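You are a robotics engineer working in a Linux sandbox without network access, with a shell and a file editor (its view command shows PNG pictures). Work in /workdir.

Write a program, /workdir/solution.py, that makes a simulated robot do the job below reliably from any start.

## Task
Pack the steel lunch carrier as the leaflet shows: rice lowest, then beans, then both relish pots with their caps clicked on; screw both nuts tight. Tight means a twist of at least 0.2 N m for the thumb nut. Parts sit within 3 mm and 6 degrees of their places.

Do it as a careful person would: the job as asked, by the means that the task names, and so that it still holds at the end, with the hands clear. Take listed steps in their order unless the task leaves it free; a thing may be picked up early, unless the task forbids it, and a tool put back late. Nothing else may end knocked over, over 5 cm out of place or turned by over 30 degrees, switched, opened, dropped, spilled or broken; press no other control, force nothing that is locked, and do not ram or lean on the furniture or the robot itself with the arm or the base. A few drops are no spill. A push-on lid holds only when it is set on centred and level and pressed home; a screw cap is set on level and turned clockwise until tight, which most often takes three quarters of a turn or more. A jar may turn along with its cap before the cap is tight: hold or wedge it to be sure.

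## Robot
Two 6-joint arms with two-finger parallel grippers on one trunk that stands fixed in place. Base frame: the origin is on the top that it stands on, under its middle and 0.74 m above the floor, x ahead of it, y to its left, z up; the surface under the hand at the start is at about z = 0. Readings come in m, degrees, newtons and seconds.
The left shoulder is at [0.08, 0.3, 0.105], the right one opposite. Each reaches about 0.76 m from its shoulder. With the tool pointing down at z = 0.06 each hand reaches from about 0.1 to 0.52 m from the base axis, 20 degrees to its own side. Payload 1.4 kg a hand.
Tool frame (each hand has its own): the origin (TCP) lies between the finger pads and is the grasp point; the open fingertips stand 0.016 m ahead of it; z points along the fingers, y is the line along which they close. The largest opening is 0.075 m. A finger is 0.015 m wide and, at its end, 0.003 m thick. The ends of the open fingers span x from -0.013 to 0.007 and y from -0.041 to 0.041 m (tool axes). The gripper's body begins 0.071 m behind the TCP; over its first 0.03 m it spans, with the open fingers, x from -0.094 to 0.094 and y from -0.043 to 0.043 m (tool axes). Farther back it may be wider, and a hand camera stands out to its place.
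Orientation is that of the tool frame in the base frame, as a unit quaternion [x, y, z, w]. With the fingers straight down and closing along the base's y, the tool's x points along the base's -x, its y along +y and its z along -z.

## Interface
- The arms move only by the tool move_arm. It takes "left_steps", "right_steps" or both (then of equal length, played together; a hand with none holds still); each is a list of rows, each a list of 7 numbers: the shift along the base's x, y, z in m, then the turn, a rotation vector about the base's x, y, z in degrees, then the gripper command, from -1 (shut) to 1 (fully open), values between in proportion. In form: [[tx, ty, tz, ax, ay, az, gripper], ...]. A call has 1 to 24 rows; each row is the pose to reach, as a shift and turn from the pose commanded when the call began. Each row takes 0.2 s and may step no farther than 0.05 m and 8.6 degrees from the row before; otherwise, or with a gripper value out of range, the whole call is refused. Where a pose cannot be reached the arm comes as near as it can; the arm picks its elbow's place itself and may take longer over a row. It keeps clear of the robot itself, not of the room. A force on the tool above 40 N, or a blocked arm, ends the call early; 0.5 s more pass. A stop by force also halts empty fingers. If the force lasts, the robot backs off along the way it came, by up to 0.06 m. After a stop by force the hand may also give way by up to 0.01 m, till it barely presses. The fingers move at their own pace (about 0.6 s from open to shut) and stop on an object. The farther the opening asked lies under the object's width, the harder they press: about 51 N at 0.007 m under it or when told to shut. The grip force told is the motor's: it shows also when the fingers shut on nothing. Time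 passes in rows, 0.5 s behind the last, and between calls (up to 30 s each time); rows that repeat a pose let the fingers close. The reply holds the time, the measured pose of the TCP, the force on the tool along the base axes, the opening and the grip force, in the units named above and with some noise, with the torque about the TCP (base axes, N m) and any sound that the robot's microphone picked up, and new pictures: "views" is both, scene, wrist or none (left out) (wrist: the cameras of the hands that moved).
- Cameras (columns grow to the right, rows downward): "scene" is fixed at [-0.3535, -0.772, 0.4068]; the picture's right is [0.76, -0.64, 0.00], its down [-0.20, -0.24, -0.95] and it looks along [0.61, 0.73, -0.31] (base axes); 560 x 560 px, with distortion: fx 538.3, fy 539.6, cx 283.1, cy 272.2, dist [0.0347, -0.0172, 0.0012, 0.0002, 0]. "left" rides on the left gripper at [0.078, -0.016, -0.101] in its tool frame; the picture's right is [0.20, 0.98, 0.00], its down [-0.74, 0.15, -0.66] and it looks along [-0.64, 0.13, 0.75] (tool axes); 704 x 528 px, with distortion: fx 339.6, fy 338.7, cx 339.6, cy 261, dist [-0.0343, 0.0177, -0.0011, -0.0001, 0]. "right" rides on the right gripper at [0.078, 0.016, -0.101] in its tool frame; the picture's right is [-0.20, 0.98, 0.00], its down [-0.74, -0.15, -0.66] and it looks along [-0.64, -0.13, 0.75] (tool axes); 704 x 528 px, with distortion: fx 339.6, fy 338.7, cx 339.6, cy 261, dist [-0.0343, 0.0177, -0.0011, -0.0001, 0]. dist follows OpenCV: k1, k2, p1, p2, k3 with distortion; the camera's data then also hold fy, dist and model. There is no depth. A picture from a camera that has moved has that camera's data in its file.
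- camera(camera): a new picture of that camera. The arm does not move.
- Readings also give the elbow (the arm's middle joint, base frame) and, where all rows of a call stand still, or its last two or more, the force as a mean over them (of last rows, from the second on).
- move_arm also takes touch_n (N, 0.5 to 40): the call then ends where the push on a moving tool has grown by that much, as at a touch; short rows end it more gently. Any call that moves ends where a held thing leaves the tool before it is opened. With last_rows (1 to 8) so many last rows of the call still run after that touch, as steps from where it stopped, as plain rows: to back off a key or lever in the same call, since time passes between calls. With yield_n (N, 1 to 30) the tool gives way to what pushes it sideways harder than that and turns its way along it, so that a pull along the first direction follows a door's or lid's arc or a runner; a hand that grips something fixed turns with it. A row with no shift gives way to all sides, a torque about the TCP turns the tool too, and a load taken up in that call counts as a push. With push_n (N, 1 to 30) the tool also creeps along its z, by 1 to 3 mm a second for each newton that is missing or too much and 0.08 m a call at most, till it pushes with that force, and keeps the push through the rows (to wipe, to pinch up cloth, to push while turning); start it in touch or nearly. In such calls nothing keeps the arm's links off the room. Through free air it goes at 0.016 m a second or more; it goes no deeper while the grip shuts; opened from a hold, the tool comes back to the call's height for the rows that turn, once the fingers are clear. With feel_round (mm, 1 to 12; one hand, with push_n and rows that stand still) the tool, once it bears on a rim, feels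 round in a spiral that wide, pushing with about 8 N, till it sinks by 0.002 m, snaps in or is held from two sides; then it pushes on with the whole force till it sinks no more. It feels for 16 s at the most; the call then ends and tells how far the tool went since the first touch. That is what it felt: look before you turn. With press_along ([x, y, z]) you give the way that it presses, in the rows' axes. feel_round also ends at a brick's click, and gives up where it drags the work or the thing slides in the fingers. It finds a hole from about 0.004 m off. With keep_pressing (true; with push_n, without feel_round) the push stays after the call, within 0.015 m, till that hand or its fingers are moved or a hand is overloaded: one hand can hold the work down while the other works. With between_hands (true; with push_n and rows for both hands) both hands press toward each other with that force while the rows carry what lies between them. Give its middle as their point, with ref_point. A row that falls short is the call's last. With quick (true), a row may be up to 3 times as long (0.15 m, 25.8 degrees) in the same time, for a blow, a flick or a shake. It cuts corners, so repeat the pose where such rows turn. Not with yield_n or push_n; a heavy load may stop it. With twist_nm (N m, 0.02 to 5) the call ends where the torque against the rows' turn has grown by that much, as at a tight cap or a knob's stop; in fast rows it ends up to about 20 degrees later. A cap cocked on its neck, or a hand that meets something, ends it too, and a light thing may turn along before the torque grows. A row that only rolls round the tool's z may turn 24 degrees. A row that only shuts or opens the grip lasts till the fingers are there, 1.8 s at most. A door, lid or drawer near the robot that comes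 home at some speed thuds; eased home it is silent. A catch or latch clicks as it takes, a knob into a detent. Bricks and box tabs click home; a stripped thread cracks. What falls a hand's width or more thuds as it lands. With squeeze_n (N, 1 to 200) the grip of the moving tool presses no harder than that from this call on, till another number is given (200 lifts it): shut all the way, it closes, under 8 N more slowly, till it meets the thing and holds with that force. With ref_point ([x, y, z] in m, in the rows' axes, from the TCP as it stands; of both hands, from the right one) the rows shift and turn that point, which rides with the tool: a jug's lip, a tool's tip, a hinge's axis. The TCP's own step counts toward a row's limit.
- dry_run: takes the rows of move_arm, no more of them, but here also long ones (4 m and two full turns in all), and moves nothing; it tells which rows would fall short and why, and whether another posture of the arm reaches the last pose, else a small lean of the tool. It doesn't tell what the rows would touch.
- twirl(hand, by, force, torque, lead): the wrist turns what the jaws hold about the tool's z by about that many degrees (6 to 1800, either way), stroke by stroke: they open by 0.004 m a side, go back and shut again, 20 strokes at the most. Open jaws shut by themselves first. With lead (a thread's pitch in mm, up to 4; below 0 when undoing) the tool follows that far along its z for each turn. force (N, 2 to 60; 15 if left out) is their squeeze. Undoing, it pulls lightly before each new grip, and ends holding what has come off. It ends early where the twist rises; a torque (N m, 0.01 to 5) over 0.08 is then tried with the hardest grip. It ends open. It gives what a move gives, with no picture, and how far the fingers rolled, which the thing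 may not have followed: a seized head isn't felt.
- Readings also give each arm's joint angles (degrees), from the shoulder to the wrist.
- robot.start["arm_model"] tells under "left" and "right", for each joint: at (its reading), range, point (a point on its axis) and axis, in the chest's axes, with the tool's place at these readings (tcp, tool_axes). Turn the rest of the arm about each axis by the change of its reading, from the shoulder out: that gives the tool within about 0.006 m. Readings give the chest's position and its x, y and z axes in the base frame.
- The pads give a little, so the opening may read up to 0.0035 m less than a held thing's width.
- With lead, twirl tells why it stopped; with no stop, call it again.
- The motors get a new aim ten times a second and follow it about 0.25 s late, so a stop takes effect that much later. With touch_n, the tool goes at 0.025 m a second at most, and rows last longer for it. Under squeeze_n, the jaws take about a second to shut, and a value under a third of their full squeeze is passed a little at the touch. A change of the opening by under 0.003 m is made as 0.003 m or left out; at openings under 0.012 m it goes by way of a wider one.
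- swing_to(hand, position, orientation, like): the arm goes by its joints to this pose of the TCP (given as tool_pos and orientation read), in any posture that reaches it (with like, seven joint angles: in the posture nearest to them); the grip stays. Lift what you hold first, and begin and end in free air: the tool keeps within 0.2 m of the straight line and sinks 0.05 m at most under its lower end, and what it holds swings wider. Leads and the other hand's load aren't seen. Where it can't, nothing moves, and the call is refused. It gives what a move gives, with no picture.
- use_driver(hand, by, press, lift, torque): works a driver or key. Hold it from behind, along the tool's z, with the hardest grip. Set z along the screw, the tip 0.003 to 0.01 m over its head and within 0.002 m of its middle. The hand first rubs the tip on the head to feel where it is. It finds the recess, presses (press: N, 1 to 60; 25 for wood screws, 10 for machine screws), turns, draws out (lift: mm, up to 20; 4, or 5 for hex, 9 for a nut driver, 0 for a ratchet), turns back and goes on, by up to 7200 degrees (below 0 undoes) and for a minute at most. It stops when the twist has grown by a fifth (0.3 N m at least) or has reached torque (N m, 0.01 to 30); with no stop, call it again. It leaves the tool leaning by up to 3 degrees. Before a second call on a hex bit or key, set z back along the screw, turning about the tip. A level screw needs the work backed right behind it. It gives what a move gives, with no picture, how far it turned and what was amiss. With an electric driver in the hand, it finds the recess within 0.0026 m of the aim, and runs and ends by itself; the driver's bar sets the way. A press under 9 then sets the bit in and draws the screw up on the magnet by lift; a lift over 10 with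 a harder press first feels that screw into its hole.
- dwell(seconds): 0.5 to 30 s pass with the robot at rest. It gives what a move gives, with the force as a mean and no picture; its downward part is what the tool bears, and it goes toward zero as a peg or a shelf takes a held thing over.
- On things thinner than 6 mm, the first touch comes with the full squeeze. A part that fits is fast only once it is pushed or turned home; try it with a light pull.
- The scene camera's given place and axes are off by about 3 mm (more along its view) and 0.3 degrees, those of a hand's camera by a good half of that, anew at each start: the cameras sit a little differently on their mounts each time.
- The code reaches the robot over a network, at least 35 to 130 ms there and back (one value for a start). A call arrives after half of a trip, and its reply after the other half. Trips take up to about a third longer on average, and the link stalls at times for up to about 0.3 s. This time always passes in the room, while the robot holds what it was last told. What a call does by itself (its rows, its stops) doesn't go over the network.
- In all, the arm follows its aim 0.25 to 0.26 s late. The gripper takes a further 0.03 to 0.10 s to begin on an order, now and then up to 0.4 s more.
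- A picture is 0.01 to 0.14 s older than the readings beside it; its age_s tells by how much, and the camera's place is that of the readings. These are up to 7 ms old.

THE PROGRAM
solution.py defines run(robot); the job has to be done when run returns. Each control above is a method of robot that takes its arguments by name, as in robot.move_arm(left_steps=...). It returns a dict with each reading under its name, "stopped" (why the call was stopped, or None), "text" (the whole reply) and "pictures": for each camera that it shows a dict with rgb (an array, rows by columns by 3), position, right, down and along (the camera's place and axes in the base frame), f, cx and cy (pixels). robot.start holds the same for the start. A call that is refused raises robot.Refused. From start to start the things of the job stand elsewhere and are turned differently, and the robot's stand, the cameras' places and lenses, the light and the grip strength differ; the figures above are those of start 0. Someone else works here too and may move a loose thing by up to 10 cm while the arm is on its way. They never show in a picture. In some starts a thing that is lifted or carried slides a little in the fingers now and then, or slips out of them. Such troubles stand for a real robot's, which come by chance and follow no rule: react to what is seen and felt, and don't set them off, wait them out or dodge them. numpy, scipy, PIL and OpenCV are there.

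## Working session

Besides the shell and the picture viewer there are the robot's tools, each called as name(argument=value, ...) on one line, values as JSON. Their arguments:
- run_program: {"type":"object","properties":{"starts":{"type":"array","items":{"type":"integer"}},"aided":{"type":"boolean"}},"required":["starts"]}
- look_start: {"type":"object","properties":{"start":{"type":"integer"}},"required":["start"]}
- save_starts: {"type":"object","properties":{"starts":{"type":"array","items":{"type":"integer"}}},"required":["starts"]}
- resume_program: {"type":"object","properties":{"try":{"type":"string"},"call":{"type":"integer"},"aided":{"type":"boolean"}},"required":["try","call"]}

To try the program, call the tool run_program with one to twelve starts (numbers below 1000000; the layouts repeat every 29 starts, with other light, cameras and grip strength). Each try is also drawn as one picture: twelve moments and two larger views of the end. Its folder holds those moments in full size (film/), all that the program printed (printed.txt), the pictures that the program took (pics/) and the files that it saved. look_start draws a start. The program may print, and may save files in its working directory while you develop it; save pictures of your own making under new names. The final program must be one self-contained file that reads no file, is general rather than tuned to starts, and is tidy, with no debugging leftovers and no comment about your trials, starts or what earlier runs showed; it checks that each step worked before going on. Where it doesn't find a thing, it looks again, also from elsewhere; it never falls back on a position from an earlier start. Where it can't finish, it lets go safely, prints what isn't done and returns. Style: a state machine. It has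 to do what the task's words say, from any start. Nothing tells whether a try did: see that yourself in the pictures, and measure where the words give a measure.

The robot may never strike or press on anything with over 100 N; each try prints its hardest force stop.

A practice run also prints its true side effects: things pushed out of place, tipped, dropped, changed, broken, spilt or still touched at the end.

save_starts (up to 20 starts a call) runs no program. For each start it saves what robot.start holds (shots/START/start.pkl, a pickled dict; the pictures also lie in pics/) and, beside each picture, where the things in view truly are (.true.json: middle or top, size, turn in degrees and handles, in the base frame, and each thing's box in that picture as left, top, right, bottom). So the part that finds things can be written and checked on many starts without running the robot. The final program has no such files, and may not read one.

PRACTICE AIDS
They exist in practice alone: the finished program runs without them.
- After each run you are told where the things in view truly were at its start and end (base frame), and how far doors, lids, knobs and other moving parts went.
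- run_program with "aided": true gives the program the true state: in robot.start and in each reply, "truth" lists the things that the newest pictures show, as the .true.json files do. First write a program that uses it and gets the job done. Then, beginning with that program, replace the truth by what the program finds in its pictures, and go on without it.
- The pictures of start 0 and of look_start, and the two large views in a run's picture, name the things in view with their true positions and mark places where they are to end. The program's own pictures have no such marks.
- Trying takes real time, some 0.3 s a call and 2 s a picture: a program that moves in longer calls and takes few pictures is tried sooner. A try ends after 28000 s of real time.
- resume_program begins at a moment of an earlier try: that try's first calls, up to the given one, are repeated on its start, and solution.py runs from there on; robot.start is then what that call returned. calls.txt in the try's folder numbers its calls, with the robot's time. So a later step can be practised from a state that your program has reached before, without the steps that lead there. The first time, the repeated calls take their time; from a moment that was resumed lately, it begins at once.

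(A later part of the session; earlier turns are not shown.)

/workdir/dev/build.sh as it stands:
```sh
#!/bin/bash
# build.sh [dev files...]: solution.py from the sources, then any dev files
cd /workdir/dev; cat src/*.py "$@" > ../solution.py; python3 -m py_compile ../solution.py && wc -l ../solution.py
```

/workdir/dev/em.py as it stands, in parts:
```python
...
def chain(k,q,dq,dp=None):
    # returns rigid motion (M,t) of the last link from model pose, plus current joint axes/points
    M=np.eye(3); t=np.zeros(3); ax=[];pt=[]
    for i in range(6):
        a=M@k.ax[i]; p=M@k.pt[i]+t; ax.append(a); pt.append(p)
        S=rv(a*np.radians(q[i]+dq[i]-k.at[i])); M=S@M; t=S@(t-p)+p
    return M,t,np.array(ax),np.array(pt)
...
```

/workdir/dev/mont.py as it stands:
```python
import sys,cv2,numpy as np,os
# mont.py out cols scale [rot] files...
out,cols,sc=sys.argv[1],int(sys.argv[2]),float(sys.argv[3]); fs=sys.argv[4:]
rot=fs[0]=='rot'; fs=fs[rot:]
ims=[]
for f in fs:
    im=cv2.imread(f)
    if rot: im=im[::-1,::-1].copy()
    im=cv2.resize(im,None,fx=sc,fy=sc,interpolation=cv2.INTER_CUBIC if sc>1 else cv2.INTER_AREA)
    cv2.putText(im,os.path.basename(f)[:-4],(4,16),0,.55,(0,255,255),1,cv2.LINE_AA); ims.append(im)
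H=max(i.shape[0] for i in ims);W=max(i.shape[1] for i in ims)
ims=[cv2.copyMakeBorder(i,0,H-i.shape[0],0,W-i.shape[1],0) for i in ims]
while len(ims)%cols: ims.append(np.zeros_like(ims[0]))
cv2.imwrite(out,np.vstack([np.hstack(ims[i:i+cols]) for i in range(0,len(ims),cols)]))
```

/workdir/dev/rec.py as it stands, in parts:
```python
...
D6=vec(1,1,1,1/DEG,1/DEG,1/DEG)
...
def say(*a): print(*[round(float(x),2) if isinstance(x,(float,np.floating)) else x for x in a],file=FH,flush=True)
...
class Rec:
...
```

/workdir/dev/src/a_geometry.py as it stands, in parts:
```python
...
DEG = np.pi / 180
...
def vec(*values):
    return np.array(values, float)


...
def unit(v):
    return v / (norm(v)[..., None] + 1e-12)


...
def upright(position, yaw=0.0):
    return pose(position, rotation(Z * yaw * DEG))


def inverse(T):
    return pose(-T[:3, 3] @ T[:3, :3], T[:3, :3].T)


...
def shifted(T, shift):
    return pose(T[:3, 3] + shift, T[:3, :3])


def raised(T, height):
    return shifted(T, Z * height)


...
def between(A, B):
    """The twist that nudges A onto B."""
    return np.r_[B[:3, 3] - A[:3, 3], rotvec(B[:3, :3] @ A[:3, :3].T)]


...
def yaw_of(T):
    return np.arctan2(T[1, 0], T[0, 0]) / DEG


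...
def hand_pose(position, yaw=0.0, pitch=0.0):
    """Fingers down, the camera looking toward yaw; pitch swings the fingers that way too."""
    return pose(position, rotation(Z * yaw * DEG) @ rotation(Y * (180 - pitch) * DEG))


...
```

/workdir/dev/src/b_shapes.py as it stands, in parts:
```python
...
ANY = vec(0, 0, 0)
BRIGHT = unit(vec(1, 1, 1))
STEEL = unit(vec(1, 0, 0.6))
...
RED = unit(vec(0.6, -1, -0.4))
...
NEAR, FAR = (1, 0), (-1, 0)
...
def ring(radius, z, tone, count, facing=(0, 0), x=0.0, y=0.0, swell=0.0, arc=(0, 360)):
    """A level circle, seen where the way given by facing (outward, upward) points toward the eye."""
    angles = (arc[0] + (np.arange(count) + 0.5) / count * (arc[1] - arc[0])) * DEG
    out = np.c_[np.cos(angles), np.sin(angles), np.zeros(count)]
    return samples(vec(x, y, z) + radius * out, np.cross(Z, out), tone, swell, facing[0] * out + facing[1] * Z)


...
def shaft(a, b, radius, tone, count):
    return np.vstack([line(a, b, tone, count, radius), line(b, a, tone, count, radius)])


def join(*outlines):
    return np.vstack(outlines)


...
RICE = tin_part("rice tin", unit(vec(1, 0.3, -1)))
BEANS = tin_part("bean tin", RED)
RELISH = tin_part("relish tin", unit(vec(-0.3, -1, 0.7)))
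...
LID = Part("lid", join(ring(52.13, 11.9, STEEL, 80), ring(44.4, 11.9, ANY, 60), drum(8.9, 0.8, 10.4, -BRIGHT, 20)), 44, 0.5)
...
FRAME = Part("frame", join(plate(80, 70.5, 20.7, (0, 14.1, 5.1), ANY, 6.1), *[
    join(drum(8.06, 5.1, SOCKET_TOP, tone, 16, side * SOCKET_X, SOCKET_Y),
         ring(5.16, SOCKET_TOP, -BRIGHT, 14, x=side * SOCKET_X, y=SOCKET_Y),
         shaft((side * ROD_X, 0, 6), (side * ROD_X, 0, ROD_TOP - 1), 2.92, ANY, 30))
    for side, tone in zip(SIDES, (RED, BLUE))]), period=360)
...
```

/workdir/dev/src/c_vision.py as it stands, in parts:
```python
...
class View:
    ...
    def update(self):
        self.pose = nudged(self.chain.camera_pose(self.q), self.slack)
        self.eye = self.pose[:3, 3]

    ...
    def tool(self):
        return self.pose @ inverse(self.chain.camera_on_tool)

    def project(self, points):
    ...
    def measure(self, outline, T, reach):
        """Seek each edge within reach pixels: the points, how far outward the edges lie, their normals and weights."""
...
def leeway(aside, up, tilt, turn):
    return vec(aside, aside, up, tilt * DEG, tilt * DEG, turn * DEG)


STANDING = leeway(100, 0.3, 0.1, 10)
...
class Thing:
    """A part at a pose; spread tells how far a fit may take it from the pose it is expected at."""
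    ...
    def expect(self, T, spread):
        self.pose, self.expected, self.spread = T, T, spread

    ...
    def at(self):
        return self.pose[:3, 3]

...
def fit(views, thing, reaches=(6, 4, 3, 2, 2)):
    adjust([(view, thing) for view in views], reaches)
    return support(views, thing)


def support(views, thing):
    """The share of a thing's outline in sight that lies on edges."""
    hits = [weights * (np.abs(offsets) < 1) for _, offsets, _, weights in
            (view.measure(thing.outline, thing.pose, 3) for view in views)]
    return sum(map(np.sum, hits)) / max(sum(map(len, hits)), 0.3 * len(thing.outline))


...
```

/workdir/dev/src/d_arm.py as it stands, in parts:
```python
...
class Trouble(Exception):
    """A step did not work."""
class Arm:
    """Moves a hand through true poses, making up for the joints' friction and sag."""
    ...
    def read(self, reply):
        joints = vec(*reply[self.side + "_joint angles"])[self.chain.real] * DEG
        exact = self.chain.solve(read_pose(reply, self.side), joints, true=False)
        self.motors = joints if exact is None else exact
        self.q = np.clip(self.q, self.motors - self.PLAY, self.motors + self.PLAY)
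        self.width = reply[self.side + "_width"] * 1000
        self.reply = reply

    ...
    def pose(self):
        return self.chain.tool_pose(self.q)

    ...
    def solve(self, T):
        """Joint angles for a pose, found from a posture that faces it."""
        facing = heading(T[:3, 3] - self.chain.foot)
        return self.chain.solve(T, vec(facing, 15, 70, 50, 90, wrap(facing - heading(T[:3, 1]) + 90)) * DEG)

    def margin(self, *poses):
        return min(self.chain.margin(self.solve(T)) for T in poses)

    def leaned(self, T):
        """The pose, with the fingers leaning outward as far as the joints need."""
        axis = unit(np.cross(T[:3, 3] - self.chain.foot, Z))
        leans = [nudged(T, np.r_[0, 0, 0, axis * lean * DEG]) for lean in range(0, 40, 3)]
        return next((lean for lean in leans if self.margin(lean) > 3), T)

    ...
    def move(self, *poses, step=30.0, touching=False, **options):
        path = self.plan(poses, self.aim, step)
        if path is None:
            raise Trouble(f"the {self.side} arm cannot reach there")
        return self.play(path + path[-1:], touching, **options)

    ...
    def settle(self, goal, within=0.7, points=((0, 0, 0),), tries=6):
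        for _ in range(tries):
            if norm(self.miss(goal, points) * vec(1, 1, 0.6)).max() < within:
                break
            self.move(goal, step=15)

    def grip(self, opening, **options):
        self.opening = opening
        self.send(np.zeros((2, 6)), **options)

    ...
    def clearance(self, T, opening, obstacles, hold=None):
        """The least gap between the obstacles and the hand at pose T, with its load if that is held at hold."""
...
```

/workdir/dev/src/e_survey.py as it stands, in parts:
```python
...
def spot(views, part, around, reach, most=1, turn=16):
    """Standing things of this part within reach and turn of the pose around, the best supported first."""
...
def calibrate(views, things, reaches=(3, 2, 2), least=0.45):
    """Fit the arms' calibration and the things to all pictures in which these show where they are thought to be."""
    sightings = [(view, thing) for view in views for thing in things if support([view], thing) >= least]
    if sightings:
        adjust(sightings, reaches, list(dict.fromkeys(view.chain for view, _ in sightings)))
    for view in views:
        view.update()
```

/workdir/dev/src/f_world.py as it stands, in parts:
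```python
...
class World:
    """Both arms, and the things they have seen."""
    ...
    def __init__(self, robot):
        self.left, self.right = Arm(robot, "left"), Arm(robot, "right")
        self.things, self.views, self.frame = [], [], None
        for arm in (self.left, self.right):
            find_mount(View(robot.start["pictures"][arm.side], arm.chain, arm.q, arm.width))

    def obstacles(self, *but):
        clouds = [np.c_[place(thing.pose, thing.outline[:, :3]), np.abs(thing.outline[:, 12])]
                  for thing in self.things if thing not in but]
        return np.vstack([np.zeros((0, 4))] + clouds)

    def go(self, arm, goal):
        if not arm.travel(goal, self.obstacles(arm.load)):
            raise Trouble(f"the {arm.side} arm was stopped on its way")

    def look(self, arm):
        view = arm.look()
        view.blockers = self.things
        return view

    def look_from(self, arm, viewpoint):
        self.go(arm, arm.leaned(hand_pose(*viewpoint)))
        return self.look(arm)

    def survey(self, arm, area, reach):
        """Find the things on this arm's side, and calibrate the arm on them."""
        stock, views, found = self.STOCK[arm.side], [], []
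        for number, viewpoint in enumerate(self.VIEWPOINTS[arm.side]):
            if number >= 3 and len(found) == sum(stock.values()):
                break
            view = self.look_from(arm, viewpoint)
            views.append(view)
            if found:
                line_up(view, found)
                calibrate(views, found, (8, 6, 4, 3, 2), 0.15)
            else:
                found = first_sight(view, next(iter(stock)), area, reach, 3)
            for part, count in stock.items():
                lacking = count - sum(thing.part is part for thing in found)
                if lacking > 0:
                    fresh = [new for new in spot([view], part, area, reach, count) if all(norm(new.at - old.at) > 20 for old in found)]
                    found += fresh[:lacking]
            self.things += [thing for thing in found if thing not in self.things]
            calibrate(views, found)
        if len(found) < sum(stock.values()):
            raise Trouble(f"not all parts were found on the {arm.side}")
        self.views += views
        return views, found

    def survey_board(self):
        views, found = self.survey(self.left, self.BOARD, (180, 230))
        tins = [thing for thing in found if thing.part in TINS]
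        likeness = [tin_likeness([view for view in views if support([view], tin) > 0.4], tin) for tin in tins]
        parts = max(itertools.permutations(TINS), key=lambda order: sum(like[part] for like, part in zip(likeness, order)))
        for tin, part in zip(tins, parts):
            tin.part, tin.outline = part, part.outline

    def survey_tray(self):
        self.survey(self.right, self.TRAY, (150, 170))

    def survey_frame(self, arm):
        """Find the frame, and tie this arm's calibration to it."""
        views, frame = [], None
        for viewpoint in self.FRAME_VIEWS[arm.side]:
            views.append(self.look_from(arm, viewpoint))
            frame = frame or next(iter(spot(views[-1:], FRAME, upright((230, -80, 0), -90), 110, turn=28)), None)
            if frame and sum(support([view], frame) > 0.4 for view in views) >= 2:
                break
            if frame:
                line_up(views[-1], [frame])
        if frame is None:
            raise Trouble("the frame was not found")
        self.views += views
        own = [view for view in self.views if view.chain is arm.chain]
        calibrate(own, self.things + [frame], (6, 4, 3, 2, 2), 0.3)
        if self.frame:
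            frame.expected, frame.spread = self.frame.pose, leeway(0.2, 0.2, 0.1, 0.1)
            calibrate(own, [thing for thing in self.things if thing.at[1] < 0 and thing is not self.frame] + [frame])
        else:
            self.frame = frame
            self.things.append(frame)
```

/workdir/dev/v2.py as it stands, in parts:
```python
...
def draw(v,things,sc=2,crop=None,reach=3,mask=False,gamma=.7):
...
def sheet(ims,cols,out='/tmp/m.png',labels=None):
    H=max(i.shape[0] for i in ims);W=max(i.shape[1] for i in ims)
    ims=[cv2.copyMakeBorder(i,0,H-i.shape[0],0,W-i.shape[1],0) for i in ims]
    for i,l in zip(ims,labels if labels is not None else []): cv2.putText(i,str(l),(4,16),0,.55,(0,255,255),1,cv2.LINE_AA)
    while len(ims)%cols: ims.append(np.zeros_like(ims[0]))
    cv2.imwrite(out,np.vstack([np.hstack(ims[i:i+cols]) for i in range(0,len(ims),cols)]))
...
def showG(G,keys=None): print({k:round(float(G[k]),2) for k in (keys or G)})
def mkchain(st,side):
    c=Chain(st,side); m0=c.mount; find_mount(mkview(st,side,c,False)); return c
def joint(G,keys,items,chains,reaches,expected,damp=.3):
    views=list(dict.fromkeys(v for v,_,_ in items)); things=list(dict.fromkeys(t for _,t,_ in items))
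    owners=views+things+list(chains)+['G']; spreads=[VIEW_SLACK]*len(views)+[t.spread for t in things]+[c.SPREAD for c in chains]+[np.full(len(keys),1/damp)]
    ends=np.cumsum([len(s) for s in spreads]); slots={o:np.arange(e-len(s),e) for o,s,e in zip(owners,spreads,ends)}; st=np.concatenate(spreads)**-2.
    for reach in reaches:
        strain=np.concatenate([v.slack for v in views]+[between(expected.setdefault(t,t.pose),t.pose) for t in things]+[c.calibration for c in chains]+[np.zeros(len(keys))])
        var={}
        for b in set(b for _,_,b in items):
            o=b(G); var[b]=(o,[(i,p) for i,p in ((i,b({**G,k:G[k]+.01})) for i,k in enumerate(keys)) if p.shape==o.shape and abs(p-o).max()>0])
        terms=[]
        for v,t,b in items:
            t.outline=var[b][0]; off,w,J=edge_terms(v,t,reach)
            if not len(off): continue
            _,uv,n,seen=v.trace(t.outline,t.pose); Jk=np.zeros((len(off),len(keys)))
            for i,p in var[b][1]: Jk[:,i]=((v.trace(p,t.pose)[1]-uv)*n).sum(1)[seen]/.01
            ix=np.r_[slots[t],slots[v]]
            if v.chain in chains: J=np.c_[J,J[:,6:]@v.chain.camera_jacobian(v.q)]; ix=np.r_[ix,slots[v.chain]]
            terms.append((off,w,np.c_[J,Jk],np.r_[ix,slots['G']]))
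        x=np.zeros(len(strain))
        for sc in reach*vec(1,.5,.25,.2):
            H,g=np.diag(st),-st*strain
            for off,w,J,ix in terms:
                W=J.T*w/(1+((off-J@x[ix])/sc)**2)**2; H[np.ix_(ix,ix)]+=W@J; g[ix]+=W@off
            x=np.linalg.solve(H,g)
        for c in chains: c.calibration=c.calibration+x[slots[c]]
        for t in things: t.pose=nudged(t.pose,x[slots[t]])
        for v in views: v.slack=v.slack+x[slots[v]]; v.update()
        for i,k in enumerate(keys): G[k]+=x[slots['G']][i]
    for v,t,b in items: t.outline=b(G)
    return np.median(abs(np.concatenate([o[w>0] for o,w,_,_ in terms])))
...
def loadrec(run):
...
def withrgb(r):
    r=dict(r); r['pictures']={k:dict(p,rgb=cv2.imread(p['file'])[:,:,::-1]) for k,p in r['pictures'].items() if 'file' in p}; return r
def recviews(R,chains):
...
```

```bash
cd /workdir/dev; python3 - <<'E'
s=open('src/f_world.py').read()
a=s.index("    def survey_frame")
s=s[:a]+'''    def survey_frame(self, arm):
        """Find the frame, and tie this arm's calibration to it."""
        views, found = self.surveys[arm]
        frame, sightings = None, 0
        for viewpoint in self.FRAME_VIEWS[arm.side]:
            view = self.look_from(arm, viewpoint)
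            for seen in spot([view], FRAME, frame.pose if frame else self.MIDDLE, 9 if frame else 110, turn=4 if frame else 28):
                frame = frame or seen
                view.slack[:3] += frame.at - seen.at
                view.update()
                views.append(view)
                sightings += 1
            if sightings == 2:
                break
        if frame is None:
            raise Trouble("the frame was not found")
        calibrate(views, found + [frame], (6, 4, 3, 2, 2), 0.3)
        if self.frame:
            frame.expected, frame.spread = self.frame.pose, leeway(0.2, 0.2, 0.1, 0.1)
            calibrate(views, found + [frame])
        else:
            self.frame = frame
            self.things.append(frame)
'''
s=s.replace("        self.views += views\n        return views, found","        self.surveys[arm] = views, found\n        return views, found").replace("self.things, self.views, self.frame = [], [], None","self.things, self.surveys, self.frame = [], {}, None")
s=s.replace("    STOCK =","    MIDDLE = upright((230, -80, 0), -90)\n    STOCK =")
open('src/f_world.py','w').write(s)
E
cat >> rec.py <<'E'
def cal(a): return a.side,a.chain.calibration[:6]/DEG,a.chain.calibration[6:9]
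import copyreg, io
class _P(pickle.Pickler):
    def persistent_id(s,o):
        if isinstance(o,Rec): return 'robot'
        if isinstance(o,Part): return 'part:'+o.name
        if isinstance(o,np.ndarray) and o.ndim>=2 and o.shape[0]==528: return 'none'
        if isinstance(o,type) and o.__name__ in globals() and globals()[o.__name__] is o and o.__module__==Rec.__module__: return 'cls:'+o.__name__
def dump(obj,r,name):
    with open(f'state_{name}.pkl','wb') as f: _P(f).dump((obj,r.n))
    say('== state',name,'at call',r.n)
def load(r,run,name):
    import glob
    class U(pickle.Unpickler):
        def persistent_load(s,k):
            if k=='robot': return r
            if k=='none': return None
            if k.startswith('cls:'): return globals()[k[4:]]
            return next((p for p in globals().values() if isinstance(p,Part) and p.name==k[5:]),None)
    obj,r.n=U(open(glob.glob(f'/workdir/runs/{run}*/state_{name}.pkl')[0],'rb')).load(); return obj
def drawn(v,things,name,sc=1.5):
    im=cv2.resize((255*np.clip(v.image[:,:,::-1]*.8,0,1)**.75).astype(np.uint8),None,fx=sc,fy=sc,interpolation=cv2.INTER_CUBIC)
    for t in things:
        P,off,n,w=v.measure(t.outline,t.pose,3)
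        for u,o,ww in zip(v.project(P),off,w): cv2.circle(im,tuple(((u+.5)*sc*16-8).astype(int)),16,(0,255,0) if ww>.5 and abs(o)<.7 else (0,255,255) if ww>.3 and abs(o)<1.5 else (255,0,255),-1,cv2.LINE_AA,4)
    cv2.imwrite(name+'.jpg',im[::-1,::-1].copy(),[1,92])
def force(a): return vec(*a.reply[a.side+'_contact_force'])
def tru(r,name): return [(t['centre'],t['yaw'],t['tilt'],t['foot_top_z']) for t in r.truth if name in t['name']]
E
cat > x4.py <<'E'
def grasp(point,yaw,pitch,floor):
    T=hand_pose(point,yaw,pitch); reach=(floor+16.5-point[2])/np.cos(pitch*DEG)
    return T@pose((0,0,-reach))
def run(robot):
    r=Rec(robot); W=World(r); L,R=W.left,W.right
    R.move(R.leaned(hand_pose((380,-290,190),0,15)))
    W.survey_board(); W.survey_frame(L); say(*cal(L)); W.go(L,hand_pose((230,230,150),-20,10))
    W.survey_tray(); W.survey_frame(R); say(*cal(R)); W.go(R,hand_pose((W.frame.at[0],-225,190),85,35))
    for t in W.things: say(t.part.name,t.at,yaw_of(t.pose))
    dump(W,r,'a')
    tin=next(t for t in W.things if t.part is RICE)
    phi=12; G=grasp(vec(48.6*np.sin(phi*DEG),-48.6*np.cos(phi*DEG),42),phi,35,37)
    L.opening=22; W.go(L,raised(tin.pose@G,30)); v=W.look(L); tin.expect(tin.pose,leeway(5,1,.3,5)); say('pre',fit([v],tin),between(tin.expected,tin.pose)*D6); drawn(v,[tin],'a1')
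    for z in (0,60,125,150): say('z',z,L.margin(raised(W.frame.pose,5+z)@G),L.clearance(raised(W.frame.pose,5+z)@G,22,W.obstacles()))
    P=tin.pose@G; L.move(P,step=10); say(between(P,L.pose)*D6); L.settle(P); say(between(P,L.pose)*D6)
    v=W.look(L); tin.expect(tin.pose,leeway(5,2,1,5)); say('at',fit([v],tin),between(tin.expected,tin.pose)*D6); drawn(v,[tin],'a2')
    L.grip(0); say('shut',L.width,L.reply['left_finger_force'],between(P,L.pose)*D6,force(L))
    L.load=tin; L.hold=inverse(G)
    def inhand(name,others=()):
        v=W.look(L); tin.expect(v.tool@L.hold,leeway(3,3,4,4)); q=fit([v],tin,(14,10,8,6,4,3,2,2)); L.hold=inverse(v.tool)@tin.pose
        say(name,q,'in thing frame',between(np.eye(4),G@L.hold)*D6,'w',L.width,force(L),'sag',L.sag/DEG,tru(r,'rice')); drawn(v,[tin,*others],name); return v
    inhand('a3')
    L.move(raised(P,25),step=10); inhand('a4')
    H=raised(W.frame.pose,168-29+10)
    W.go(L,shifted(H,-W.frame.pose[:3,1]*30)@inverse(L.hold)); inhand('a5',[W.frame])
    L.move(H@inverse(L.hold)); L.settle(H@inverse(L.hold)); say(between(H,L.pose@L.hold)*D6); v=inhand('a6',[W.frame])
    v2=W.look(R); drawn(v2,[tin,W.frame],'a7')
    dump(W,r,'b')
    print(time.time()-r.t0,r.n,R.reply['time_s'])
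E
./build.sh rec.py x4.py
```

```text
1003 ../solution.py
```

run_program(starts=[3], aided=true)

```text
start 3: the program crashed; ended at 62 s after 32 calls; force stops 0; side effects: none; picture: runs/012_start3/film.png
truly, at the start (base frame, m): lunch carrier frame middle [0.196, -0.071, 0.084], turned -105.0 degrees; rice tin middle [0.205, 0.314, 0.031], turned 0.0 degrees; dished tin lid middle [0.363, 0.444, 0.015], turned 180.0 degrees; bean tin middle [0.205, 0.184, 0.031], turned 0.0 degrees; dished tin lid middle [0.363, 0.314, 0.015], turned 180.0 degrees; relish tin middle [0.205, 0.444, 0.031], turned 0.0 degrees; dished tin lid middle [0.363, 0.184, 0.015], turned 180.0 degrees; relish pot middle [0.163, -0.226, 0.02], turned 179.0 degrees; relish pot middle [0.162, -0.294, 0.02], turned 179.0 degrees; carrying bar middle [0.292, -0.273, 0.032], turned -91.0 degrees; red lunch spoon middle [0.321, -0.363, 0.078], turned -91.0 degrees; blue lunch fork middle [0.321, -0.413, 0.077], turned -91.0 degrees; relish pot cap middle [0.231, -0.227, 0.013], turned 179.0 degrees; thumb nut middle [0.161, -0.401, 0.016], turned 179.0 degrees; relish pot cap middle [0.23, -0.295, 0.013], turned 179.0 degrees; thumb nut middle [0.229, -0.402, 0.016], turned 179.0 degrees
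truly, at the end (base frame, m): lunch carrier frame middle [0.196, -0.071, 0.084], turned -105.0 degrees; rice tin middle [0.205, 0.314, 0.031], turned 0.0 degrees; dished tin lid middle [0.363, 0.444, 0.015], turned 180.0 degrees; bean tin middle [0.205, 0.184, 0.031], turned 0.0 degrees; dished tin lid middle [0.363, 0.314, 0.015], turned 180.0 degrees; relish tin middle [0.205, 0.444, 0.031], turned 0.0 degrees; dished tin lid middle [0.363, 0.184, 0.015], turned 180.0 degrees; relish pot middle [0.163, -0.226, 0.02], turned 179.0 degrees; relish pot middle [0.162, -0.294, 0.02], turned 179.0 degrees; carrying bar middle [0.292, -0.273, 0.032], turned -91.0 degrees; red lunch spoon middle [0.321, -0.363, 0.078], turned -91.0 degrees; blue lunch fork middle [0.321, -0.413, 0.077], turned -91.0 degrees; relish pot cap middle [0.231, -0.227, 0.013], turned 179.0 degrees; thumb nut middle [0.161, -0.401, 0.016], turned 179.0 degrees; relish pot cap middle [0.23, -0.295, 0.013], turned 179.0 degrees; thumb nut middle [0.229, -0.402, 0.016], turned 179.0 degrees
Traceback (most recent call last):
  File "solution.py", line 982, in run
    W.survey_tray(); W.survey_frame(R); say(*cal(R)); W.go(R,hand_pose((W.frame.at[0],-225,190),85,35))
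                                                      ~~~~^^^^^^^^^^^^^^^^^^^^^^^^^^^^^^^^^^^^^^^^^^^^^
  File "solution.py", line 852, in go
    if not arm.travel(goal, self.obstacles(arm.load)):
           ~~~~~~~~~~^^^^^^^^^^^^^^^^^^^^^^^^^^^^^^^^
  File "solution.py", line 749, in travel
    raise Trouble(f"the {self.side} arm has no free way there")
<run_path>.Trouble: the right arm has no free way there
```

```bash
cd /workdir; d=$(ls -d runs/* | tail -1); cat $d/log.txt | cut -c1-260; python3 dev/mont.py /tmp/m.png 3 0.6 $d/a[234567].jpg
```

```text
left [-0.    0.14  0.35  0.37  0.07 -1.26] [ 0.68 -0.02 -1.11]
right [ 0.24  0.15 -0.07  4.05  1.92 -4.64] [13.98  8.06 -4.81][ WARN:0@0.005] global loadsave.cpp:275 findDecoder imread_('runs/012_start3/a[234567].jpg'): can't open/read file: check file path/integrity
Traceback (most recent call last):
  File "/workdir/dev/mont.py", line 9, in <module>
    im=cv2.resize(im,None,fx=sc,fy=sc,interpolation=cv2.INTER_CUBIC if sc>1 else cv2.INTER_AREA)
cv2.error: OpenCV(4.12.0) /io/opencv/modules/imgproc/src/resize.cpp:4208: error: (-215:Assertion failed) !ssize.empty() in function 'resize'
```

```bash
cd /workdir/dev; cat > off.py <<'E'
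exec(open('/workdir/dev/v2.py').read())
for _f in sorted(glob.glob('/workdir/dev/src/[d-z]*.py')): exec(compile(open(_f).read(),_f,'exec'))
class Fake:
    start=pickle.load(open('/workdir/shots/0/start.pkl','rb'))
L,R=Arm(Fake,'left'),Arm(Fake,'right')
E
cat > /tmp/a.py <<'E'
exec(open('/workdir/dev/off.py').read())
for p in (0,15,35): 
    for y in (60,85): T=hand_pose((173,-225,190),y,p); q=R.solve(T); print(y,p,None if q is None else q/DEG,R.margin(T))
print(L.chain.low/DEG,L.chain.high/DEG)
E
python3 /tmp/a.py
```

```text
60 0 [ 39.26 -18.03 104.52  93.47  89.65 -20.74] -5.470150861936068
85 0 [ 44.67 -20.02 105.76  94.2   89.61 -40.33] -6.196020722800933
60 15 [ 32.69 -29.52 109.89  85.99  82.78 -26.44] 2.007979884855414
85 15 [ 32.62 -28.36 109.12  89.79  77.68 -51.37] -1.7850888635117619
60 35 [ 15.27 -43.75 118.24  78.65  65.67 -38.99] 9.348969530400097
85 35 [  8.17 -34.38 114.15  91.12  55.44 -74.04] -3.1158537732235145
[-148.  -88.    2.  -88.    2. -118.] [173. 118. 175.  88. 178. 118.]
```

```bash
cd /workdir/dev; sed -i 's/W.go(R,hand_pose((W.frame.at\[0\],-225,190),85,35))/W.go(R,R.leaned(hand_pose((W.frame.at[0],-225,170),65,30)))/' x4.py; ./build.sh rec.py x4.py
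```

```text
1003 ../solution.py
```

run_program(starts=[3], aided=true)

```text
start 3: the program ran to its end; ended at 94 s after 64 calls; force stops 0; side effects: lunch rice is still touched; picture: runs/013_start3/film.png
truly, at the start (base frame, m): lunch carrier frame middle [0.196, -0.071, 0.084], turned -105.0 degrees; rice tin middle [0.205, 0.314, 0.031], turned 0.0 degrees; dished tin lid middle [0.363, 0.444, 0.015], turned 180.0 degrees; bean tin middle [0.205, 0.184, 0.031], turned 0.0 degrees; dished tin lid middle [0.363, 0.314, 0.015], turned 180.0 degrees; relish tin middle [0.205, 0.444, 0.031], turned 0.0 degrees; dished tin lid middle [0.363, 0.184, 0.015], turned 180.0 degrees; relish pot middle [0.163, -0.226, 0.02], turned 179.0 degrees; relish pot middle [0.162, -0.294, 0.02], turned 179.0 degrees; carrying bar middle [0.292, -0.273, 0.032], turned -91.0 degrees; red lunch spoon middle [0.321, -0.363, 0.078], turned -91.0 degrees; blue lunch fork middle [0.321, -0.413, 0.077], turned -91.0 degrees; relish pot cap middle [0.231, -0.227, 0.013], turned 179.0 degrees; thumb nut middle [0.161, -0.401, 0.016], turned 179.0 degrees; relish pot cap middle [0.23, -0.295, 0.013], turned 179.0 degrees; thumb nut middle [0.229, -0.402, 0.016], turned 179.0 degrees
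truly, at the end (base frame, m): lunch carrier frame middle [0.196, -0.071, 0.084], turned -104.0 degrees; rice tin middle [0.176, -0.061, 0.163], turned -106.0 degrees; dished tin lid middle [0.363, 0.444, 0.015], turned -180.0 degrees; bean tin middle [0.205, 0.184, 0.031], turned 0.0 degrees; dished tin lid middle [0.363, 0.314, 0.015], turned -180.0 degrees; relish tin middle [0.205, 0.444, 0.031], turned 0.0 degrees; dished tin lid middle [0.363, 0.184, 0.015], turned -180.0 degrees; relish pot middle [0.163, -0.226, 0.02], turned 179.0 degrees; relish pot middle [0.162, -0.294, 0.02], turned 179.0 degrees; carrying bar middle [0.292, -0.273, 0.032], turned -91.0 degrees; red lunch spoon middle [0.321, -0.363, 0.078], turned -91.0 degrees; blue lunch fork middle [0.321, -0.413, 0.077], turned -91.0 degrees; relish pot cap middle [0.231, -0.227, 0.013], turned 179.0 degrees; thumb nut middle [0.229, -0.402, 0.016], turned 179.0 degrees; small green board middle [0.247, -0.317, 0.019], turned -91.0 degrees; lunch carrier leaflet middle [0.514, -0.105, 0.133], turned -88.0 degrees
64.01637768745422 64 94.2
```

```bash
cd /workdir; d=$(ls -d runs/* | tail -1); cat $d/log.txt | cut -c1-260; python3 dev/mont.py /tmp/m.png 3 0.6 $d/a[234567].jpg
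```

```text
left [-0.    0.1   0.18  0.51  0.04 -1.3 ] [-2.66  0.01 -1.6 ]
right [ 0.13  0.16  0.06  3.88  1.84 -4.66] [10.04  7.87 -4.13]
lid [353.98 315.49   7.88] -0.17
lid [354.09 445.43   7.94] -0.03
lid [353.54 185.68   8.09] 0.4
rice tin [195.95 315.78   7.94] -0.07
relish tin [196.07 445.7    8.15] -0.18
bean tin [195.82 185.7    7.99] -0.1
frame [172.17 -64.79   0.02] -104.72
cap [ 219.31 -293.4     8.06] 88.19
cap [ 220.43 -225.29    7.98] 81.39
relish pot [ 151.39 -292.43    8.03] 90.01
relish pot [ 152.31 -224.31    8.07] 84.32
thumb nut [ 150.32 -399.41    7.95] 113.53
thumb nut [ 217.75 -400.07    8.01] 88.6
carrying bar [ 281.7  -271.17    7.93] 89.15
spoon [ 310.14 -361.55    7.99] 86.43
fork [ 310.34 -411.86    8.  ] 76.24
== state a at call 33
pre 0.65 [-1.47 -0.35 -0.31 -0.01  0.17 -0.74]
z 0 -230.09 9.99
z 60 -229.99 10.02
z 125 -229.88 44.75
z 150 -229.84 50.0
[-1.07 -0.31  0.55  0.33  0.16 -0.32]
[ 0.32  0.2   0.37 -0.15 -0.13 -0.11]
at 0.56 [-1.66 -0.79  0.81  0.04  0.51  1.59]
shut 1.4 51.0 [ 0.2   0.65 -0.48  0.11  0.11 -0.11] [-0.6  0.1 -0.3]
a3 0.52 in thing frame [-2.3  -1.88  1.09 -0.06  0.45  2.11] w 1.4 [-1.   0.2  0.4] sag [-0.09  0.03 -0.03  0.02  0.05 -0.06] [([0.205, 0.314, 0.031], 1.0, 0, [0.008, 0.054])]
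a4 0.49 in thing frame [-2.34 -2.71  0.15 -1.16  0.35  2.31] w 1.4 [-0.3  1.2 -3. ] sag [-0.12  0.06 -0.41 -0.3   0.35 -0.25] [([0.198, 0.313, 0.049], 1.0, 2, [0.023, 0.075])]
a5 0.42 in thing frame [-1.95 -2.78  0.48 -0.9  -0.18  1.94] w 1.4 [ 0.4 -2.9 -1.1] sag [-0.07 -0.3  -0.6  -0.8   0.3  -0.41] [([0.153, -0.055, 0.16], -105.0, 2, [0.133, 0.186])]
[-3.99  8.18 -4.87  1.9   0.79 -0.25]
a6 0.39 in thing frame [-3.17 -2.96  0.66 -1.05  0.15  3.3 ] w 1.4 [-2.   0.7 -2.7] sag [-0.47 -0.87 -1.12 -2.    2.   -0.52] [([0.176, -0.061, 0.163], -106.0, 3, [0.136, 0.191])]
== state b at call 64
```

View /tmp/m.png

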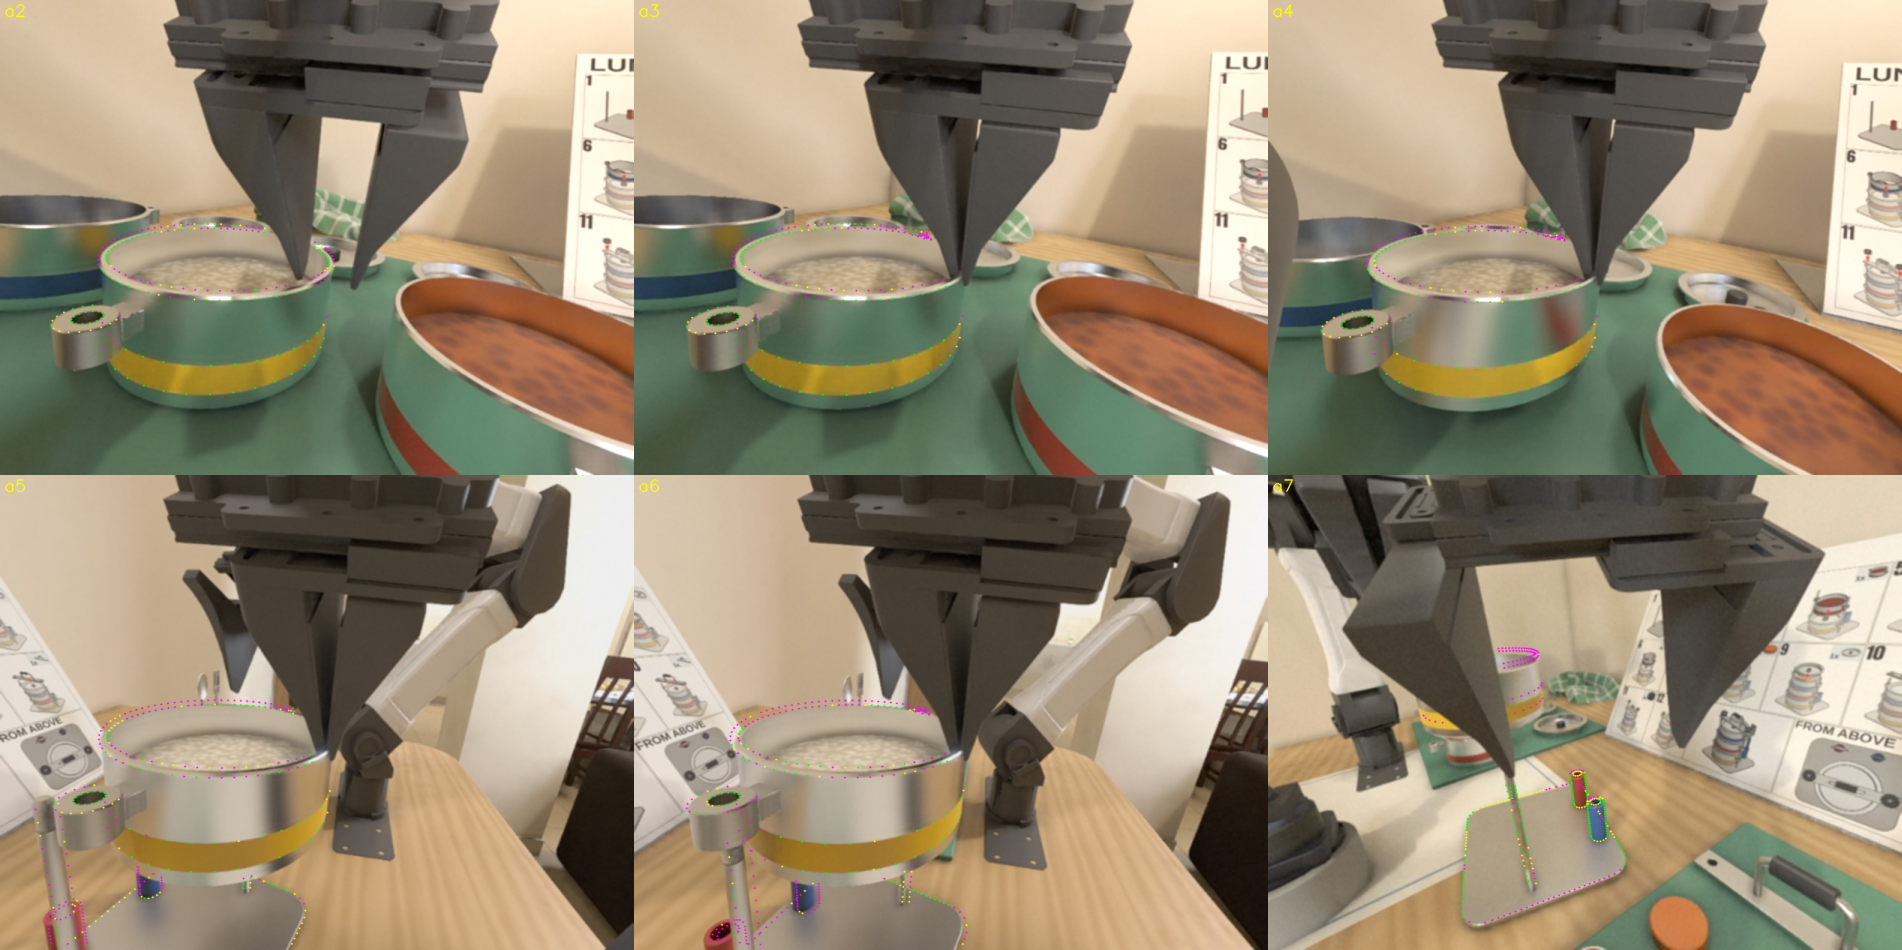

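```bash
cd /workdir; d=runs/013_start3; ls $d/pics | grep png | tail -8 | tr '\n' ' '; python3 - <<'E'
import cv2,glob,numpy as np
f=sorted(glob.glob('/workdir/runs/013_start3/pics/*_left.png'))
a=cv2.imread(f[-4])[::-1,::-1]; b=cv2.imread(f[-2])[::-1,::-1]
A=cv2.resize(a[235:475,45:385],None,fx=3,fy=3,interpolation=cv2.INTER_CUBIC); B=cv2.resize(b[288:528,20:300],None,fx=3,fy=3,interpolation=cv2.INTER_CUBIC)
cv2.imwrite('/tmp/m.png',np.hstack([A,B]))
E
```

```text
039_right.png 044_left.png 052_left.png 055_left.png 059_left.png 064_left.png 075_left.png 077_right.png 
```

View /tmp/m.png

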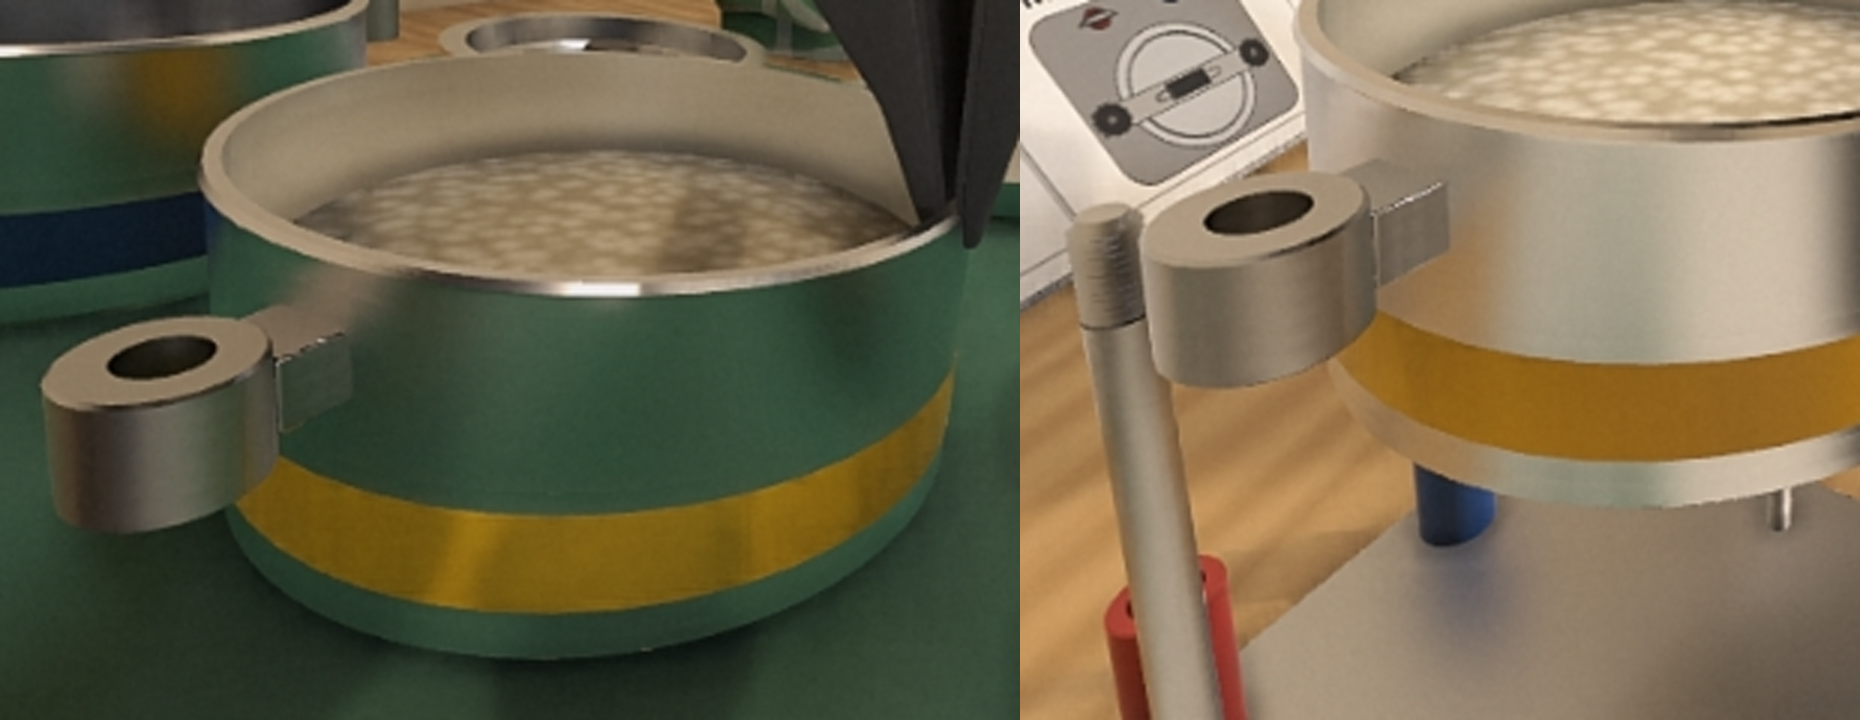

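```bash
cd /workdir/dev; cat >> off.py <<'E'
def rebuild(run):
    """views of a run with chains re-calibrated from the pickled state"""
    R_=loadrec(run); st=withrgb(R_[0][2]); C={k:mkchain(st,k) for k in NOM}; return R_,C,recviews(R_,C)
def state(run,name):
    class U(pickle.Unpickler):
        def persistent_load(s,k):
            if k.startswith('cls:'): return globals()[k[4:]]
            return next((p for p in globals().values() if isinstance(p,Part) and p.name==k[5:]),None) if k.startswith('part') else None
    return U(open(glob.glob(f'/workdir/runs/{run}*/state_{name}.pkl')[0],'rb')).load()[0]
E
cat > /tmp/a.py <<'E'
exec(open('/workdir/dev/off.py').read())
Rr,C,V=rebuild('013'); W=state('013','a'); c=C['left']; c.calibration=W.left.chain.calibration; C['right'].calibration=W.right.chain.calibration
for v in V: v.update()
V=[v for v in V if v.side=='left']; print([v.n for v in V])
G=dict(tr=49,tz=44.7,tb=1.2,ex=64,ez=38.9,eb=28,er=7.9,eh=3.66,wr=50.1,z1=7,z2=18.7,br=47.5,bz=2.5,bs=2.5,ww=50,rr=2.92)
def tinf(tone):
    return lambda G: join(ring(G['tr'],G['tz'],STEEL,80,swell=G['tb']),ring(G['tr'],G['tz'],ANY,80,swell=-G['tb']),*[join(ring(G['er'],G['ez'],ANY,20,x=s*G['ex'],arc=(-50-90*s,230-90*s)),ring(G['er'],G['eb'],ANY,20,NEAR,x=s*G['ex'],arc=(-50-90*s,230-90*s)),shaft((s*G['ex'],0,29),(s*G['ex'],0,38),G['er'],ANY,3),ring(G['eh'],G['ez'],-BRIGHT,18,x=s*G['ex'])) for s in(-1,1)],
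      ring(G['wr'],G['z1'],tone,40,(1,-.15)),ring(G['wr'],G['z2'],-tone,40,(1,-.15)),ring(G['br'],G['bz'],ANY,40,(1,-.3),swell=G['bs']),shaft((0,0,20),(0,0,42),G['ww'],ANY,5))
B={RICE:tinf(unit(vec(1,.3,-1))),BEANS:tinf(RED),RELISH:tinf(unit(vec(-.3,-1,.7))),LID:lambda G:LID.outline,FRAME:lambda G:FRAME.outline}
T=[t for t in W.things if t.part in B]
for t in T: t.expect(t.pose,STANDING); t.outline=B[t.part](G)
for v in V: v.blockers=T
items=[(v,t,B[t.part]) for v in V[:-4] for t in T if support([v],t)>.35]
rice=next(t for t in T if t.part is RICE); Wb=state('013','b')
for v in V[-4:]:
    t=Thing(RICE,v.tool@Wb.left.hold,leeway(9,9,9,9)); t.outline=B[RICE](G); v.blockers=[t]; fit([v],t,(12,10,8,6,4)); items.append((v,t,B[RICE]))
ex={}
for ks,rs in ((['eb','bz','br'],(6,5,4)),([k for k in G if k not in('ex','rr','bs')],(3,3,2,2,2,2))): print(joint(G,ks,items,[c],rs,ex)); showG(G)
print(c.calibration[:6]/DEG,c.calibration[12:]*D6); print(np.array([v.slack*D6 for v in V]))
for v,t,b in items[-4:]: print(support([v],t),between(items[-4][0].tool@pose(),items[-4][0].tool@inverse(v.tool)@t.pose@inverse(inverse(items[-4][0].tool)@items[-4][1].pose))*D6, between(rice.pose,t.pose)*D6)
ims=[draw(v,[t],3)[730:1450,100:1150] for v,t in ((V[-5],rice),items[-2][:2])]
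sheet(ims,2)
E
python3 /tmp/a.py
```

```text
[0, 4, 7, 10, 13, 16, 36, 43, 46, 49, 53, 62]Traceback (most recent call last):
  File "/tmp/a.py", line 18, in <module>
    for ks,rs in ((['eb','bz','br'],(6,5,4)),([k for k in G if k not in('ex','rr','bs')],(3,3,2,2,2,2))): print(joint(G,ks,items,[c],rs,ex)); showG(G)
                                                                                                                ~~~~~^^^^^^^^^^^^^^^^^^^^^^
  File "<string>", line 64, in joint
ValueError: could not broadcast input array from shape (266,) into shape (250,)
```

View /tmp/m.png

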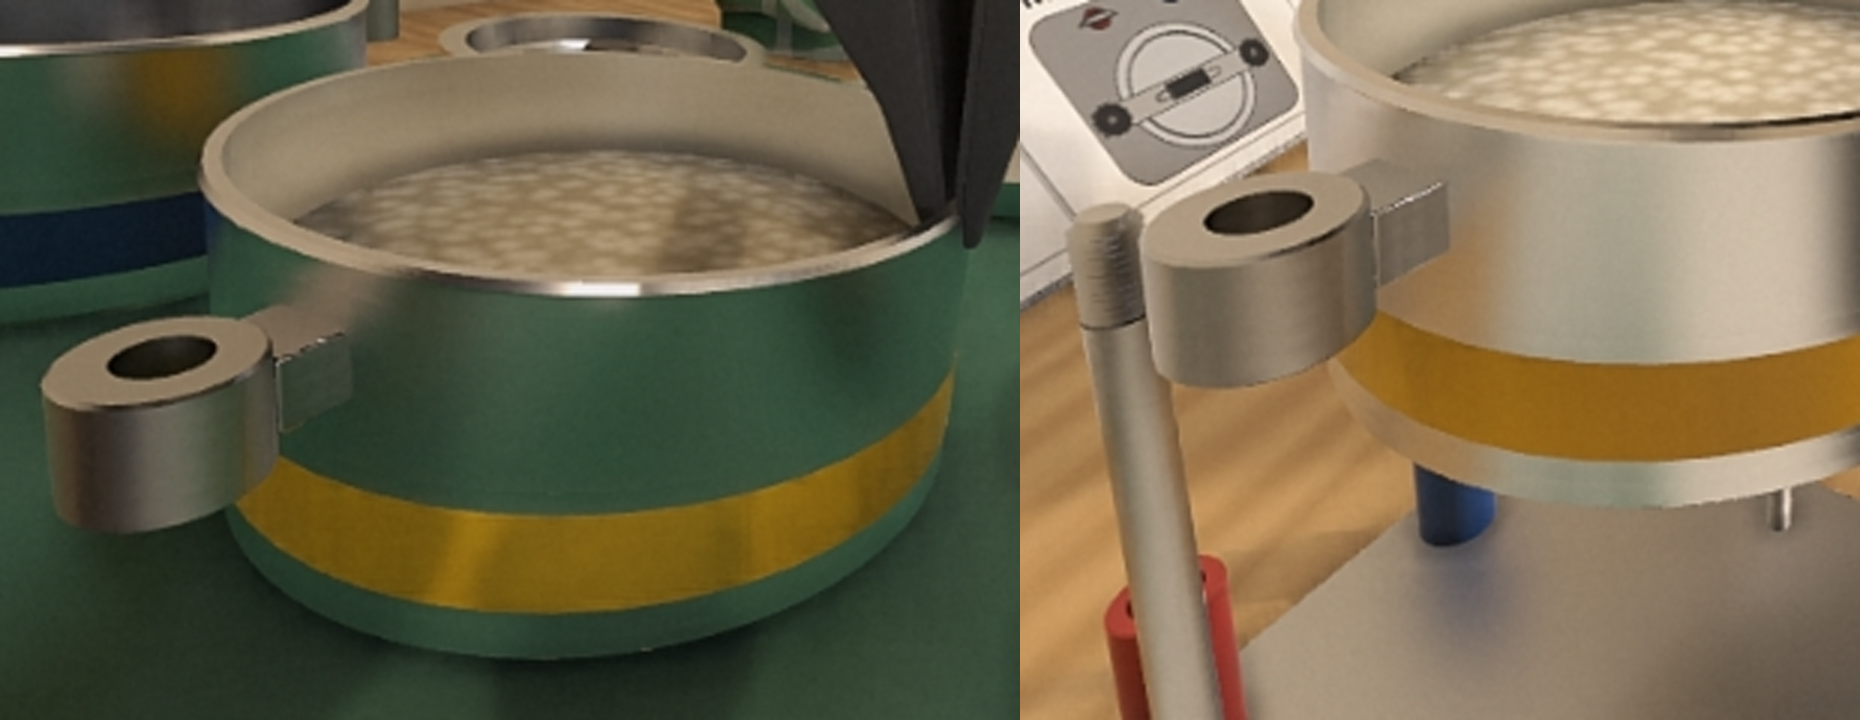

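```bash
cd /workdir/dev; sed -i 's/_,uv,n,seen=v.trace(t.outline,t.pose); Jk=np.zeros/P_,uv,n,seen=v.trace(t.outline,t.pose); seen\&=v.unblocked(P_); Jk=np.zeros/' v2.py; python3 /tmp/a.py
```

```text
[0, 4, 7, 10, 13, 16, 36, 43, 46, 49, 53, 62]
0.24594536873109768
{'tr': 49.0, 'tz': 44.7, 'tb': 1.2, 'ex': 64.0, 'ez': 38.9, 'eb': 27.53, 'er': 7.9, 'eh': 3.66, 'wr': 50.1, 'z1': 7.0, 'z2': 18.7, 'br': 47.59, 'bz': 1.9, 'bs': 2.5, 'ww': 50.0, 'rr': 2.92}
0.1771043762249379
{'tr': 49.27, 'tz': 44.45, 'tb': 0.99, 'ex': 64.0, 'ez': 38.84, 'eb': 27.09, 'er': 7.84, 'eh': 3.69, 'wr': 50.33, 'z1': 6.57, 'z2': 18.67, 'br': 47.96, 'bz': 1.82, 'bs': 2.5, 'ww': 50.12, 'rr': 2.92}
[-0.04  0.07  0.15  0.54  0.05 -1.32] [ 0.04 -0.02 -0.06  0.09 -0.02  0.01]
[[ 0.09 -0.02  0.   -0.   -0.04 -0.06]
 [-0.01  0.12 -0.09 -0.01 -0.03  0.02]
 [-0.03 -0.08  0.11 -0.01  0.04 -0.01]
 [-0.03  0.02  0.01  0.01  0.04  0.09]
 [-0.05 -0.05 -0.03 -0.    0.04 -0.04]
 [ 0.04  0.01 -0.01 -0.   -0.04  0.  ]
 [ 0.    0.    0.    0.    0.    0.  ]
 [ 0.    0.    0.    0.    0.    0.  ]
 [-0.   -0.    0.   -0.    0.    0.  ]
 [-0.   -0.    0.   -0.    0.   -0.  ]
 [ 0.    0.    0.   -0.   -0.    0.  ]
 [-0.    0.    0.    0.   -0.    0.  ]]
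0.6463991835417671 [ 0.  0. -0. -0.  0. -0.] [-2.22 -0.37 -0.09  0.77  0.01  0.14]
0.6041705564011499 [-0.09 -0.05  0.16 -0.7  -0.21  0.54] [-9.63 -1.51 18.9  -0.07  1.22  0.78]
0.6013787449821928 [-0.36  0.11  0.14 -1.25 -0.39 -0.2 ] [ -52.26 -368.08  130.81    0.64    1.29 -105.67]
0.576523947012896 [-0.21  0.23  0.11 -1.79 -0.44 -0.3 ] [ -27.39 -374.07  134.89   -0.04    2.21 -106.14]
```

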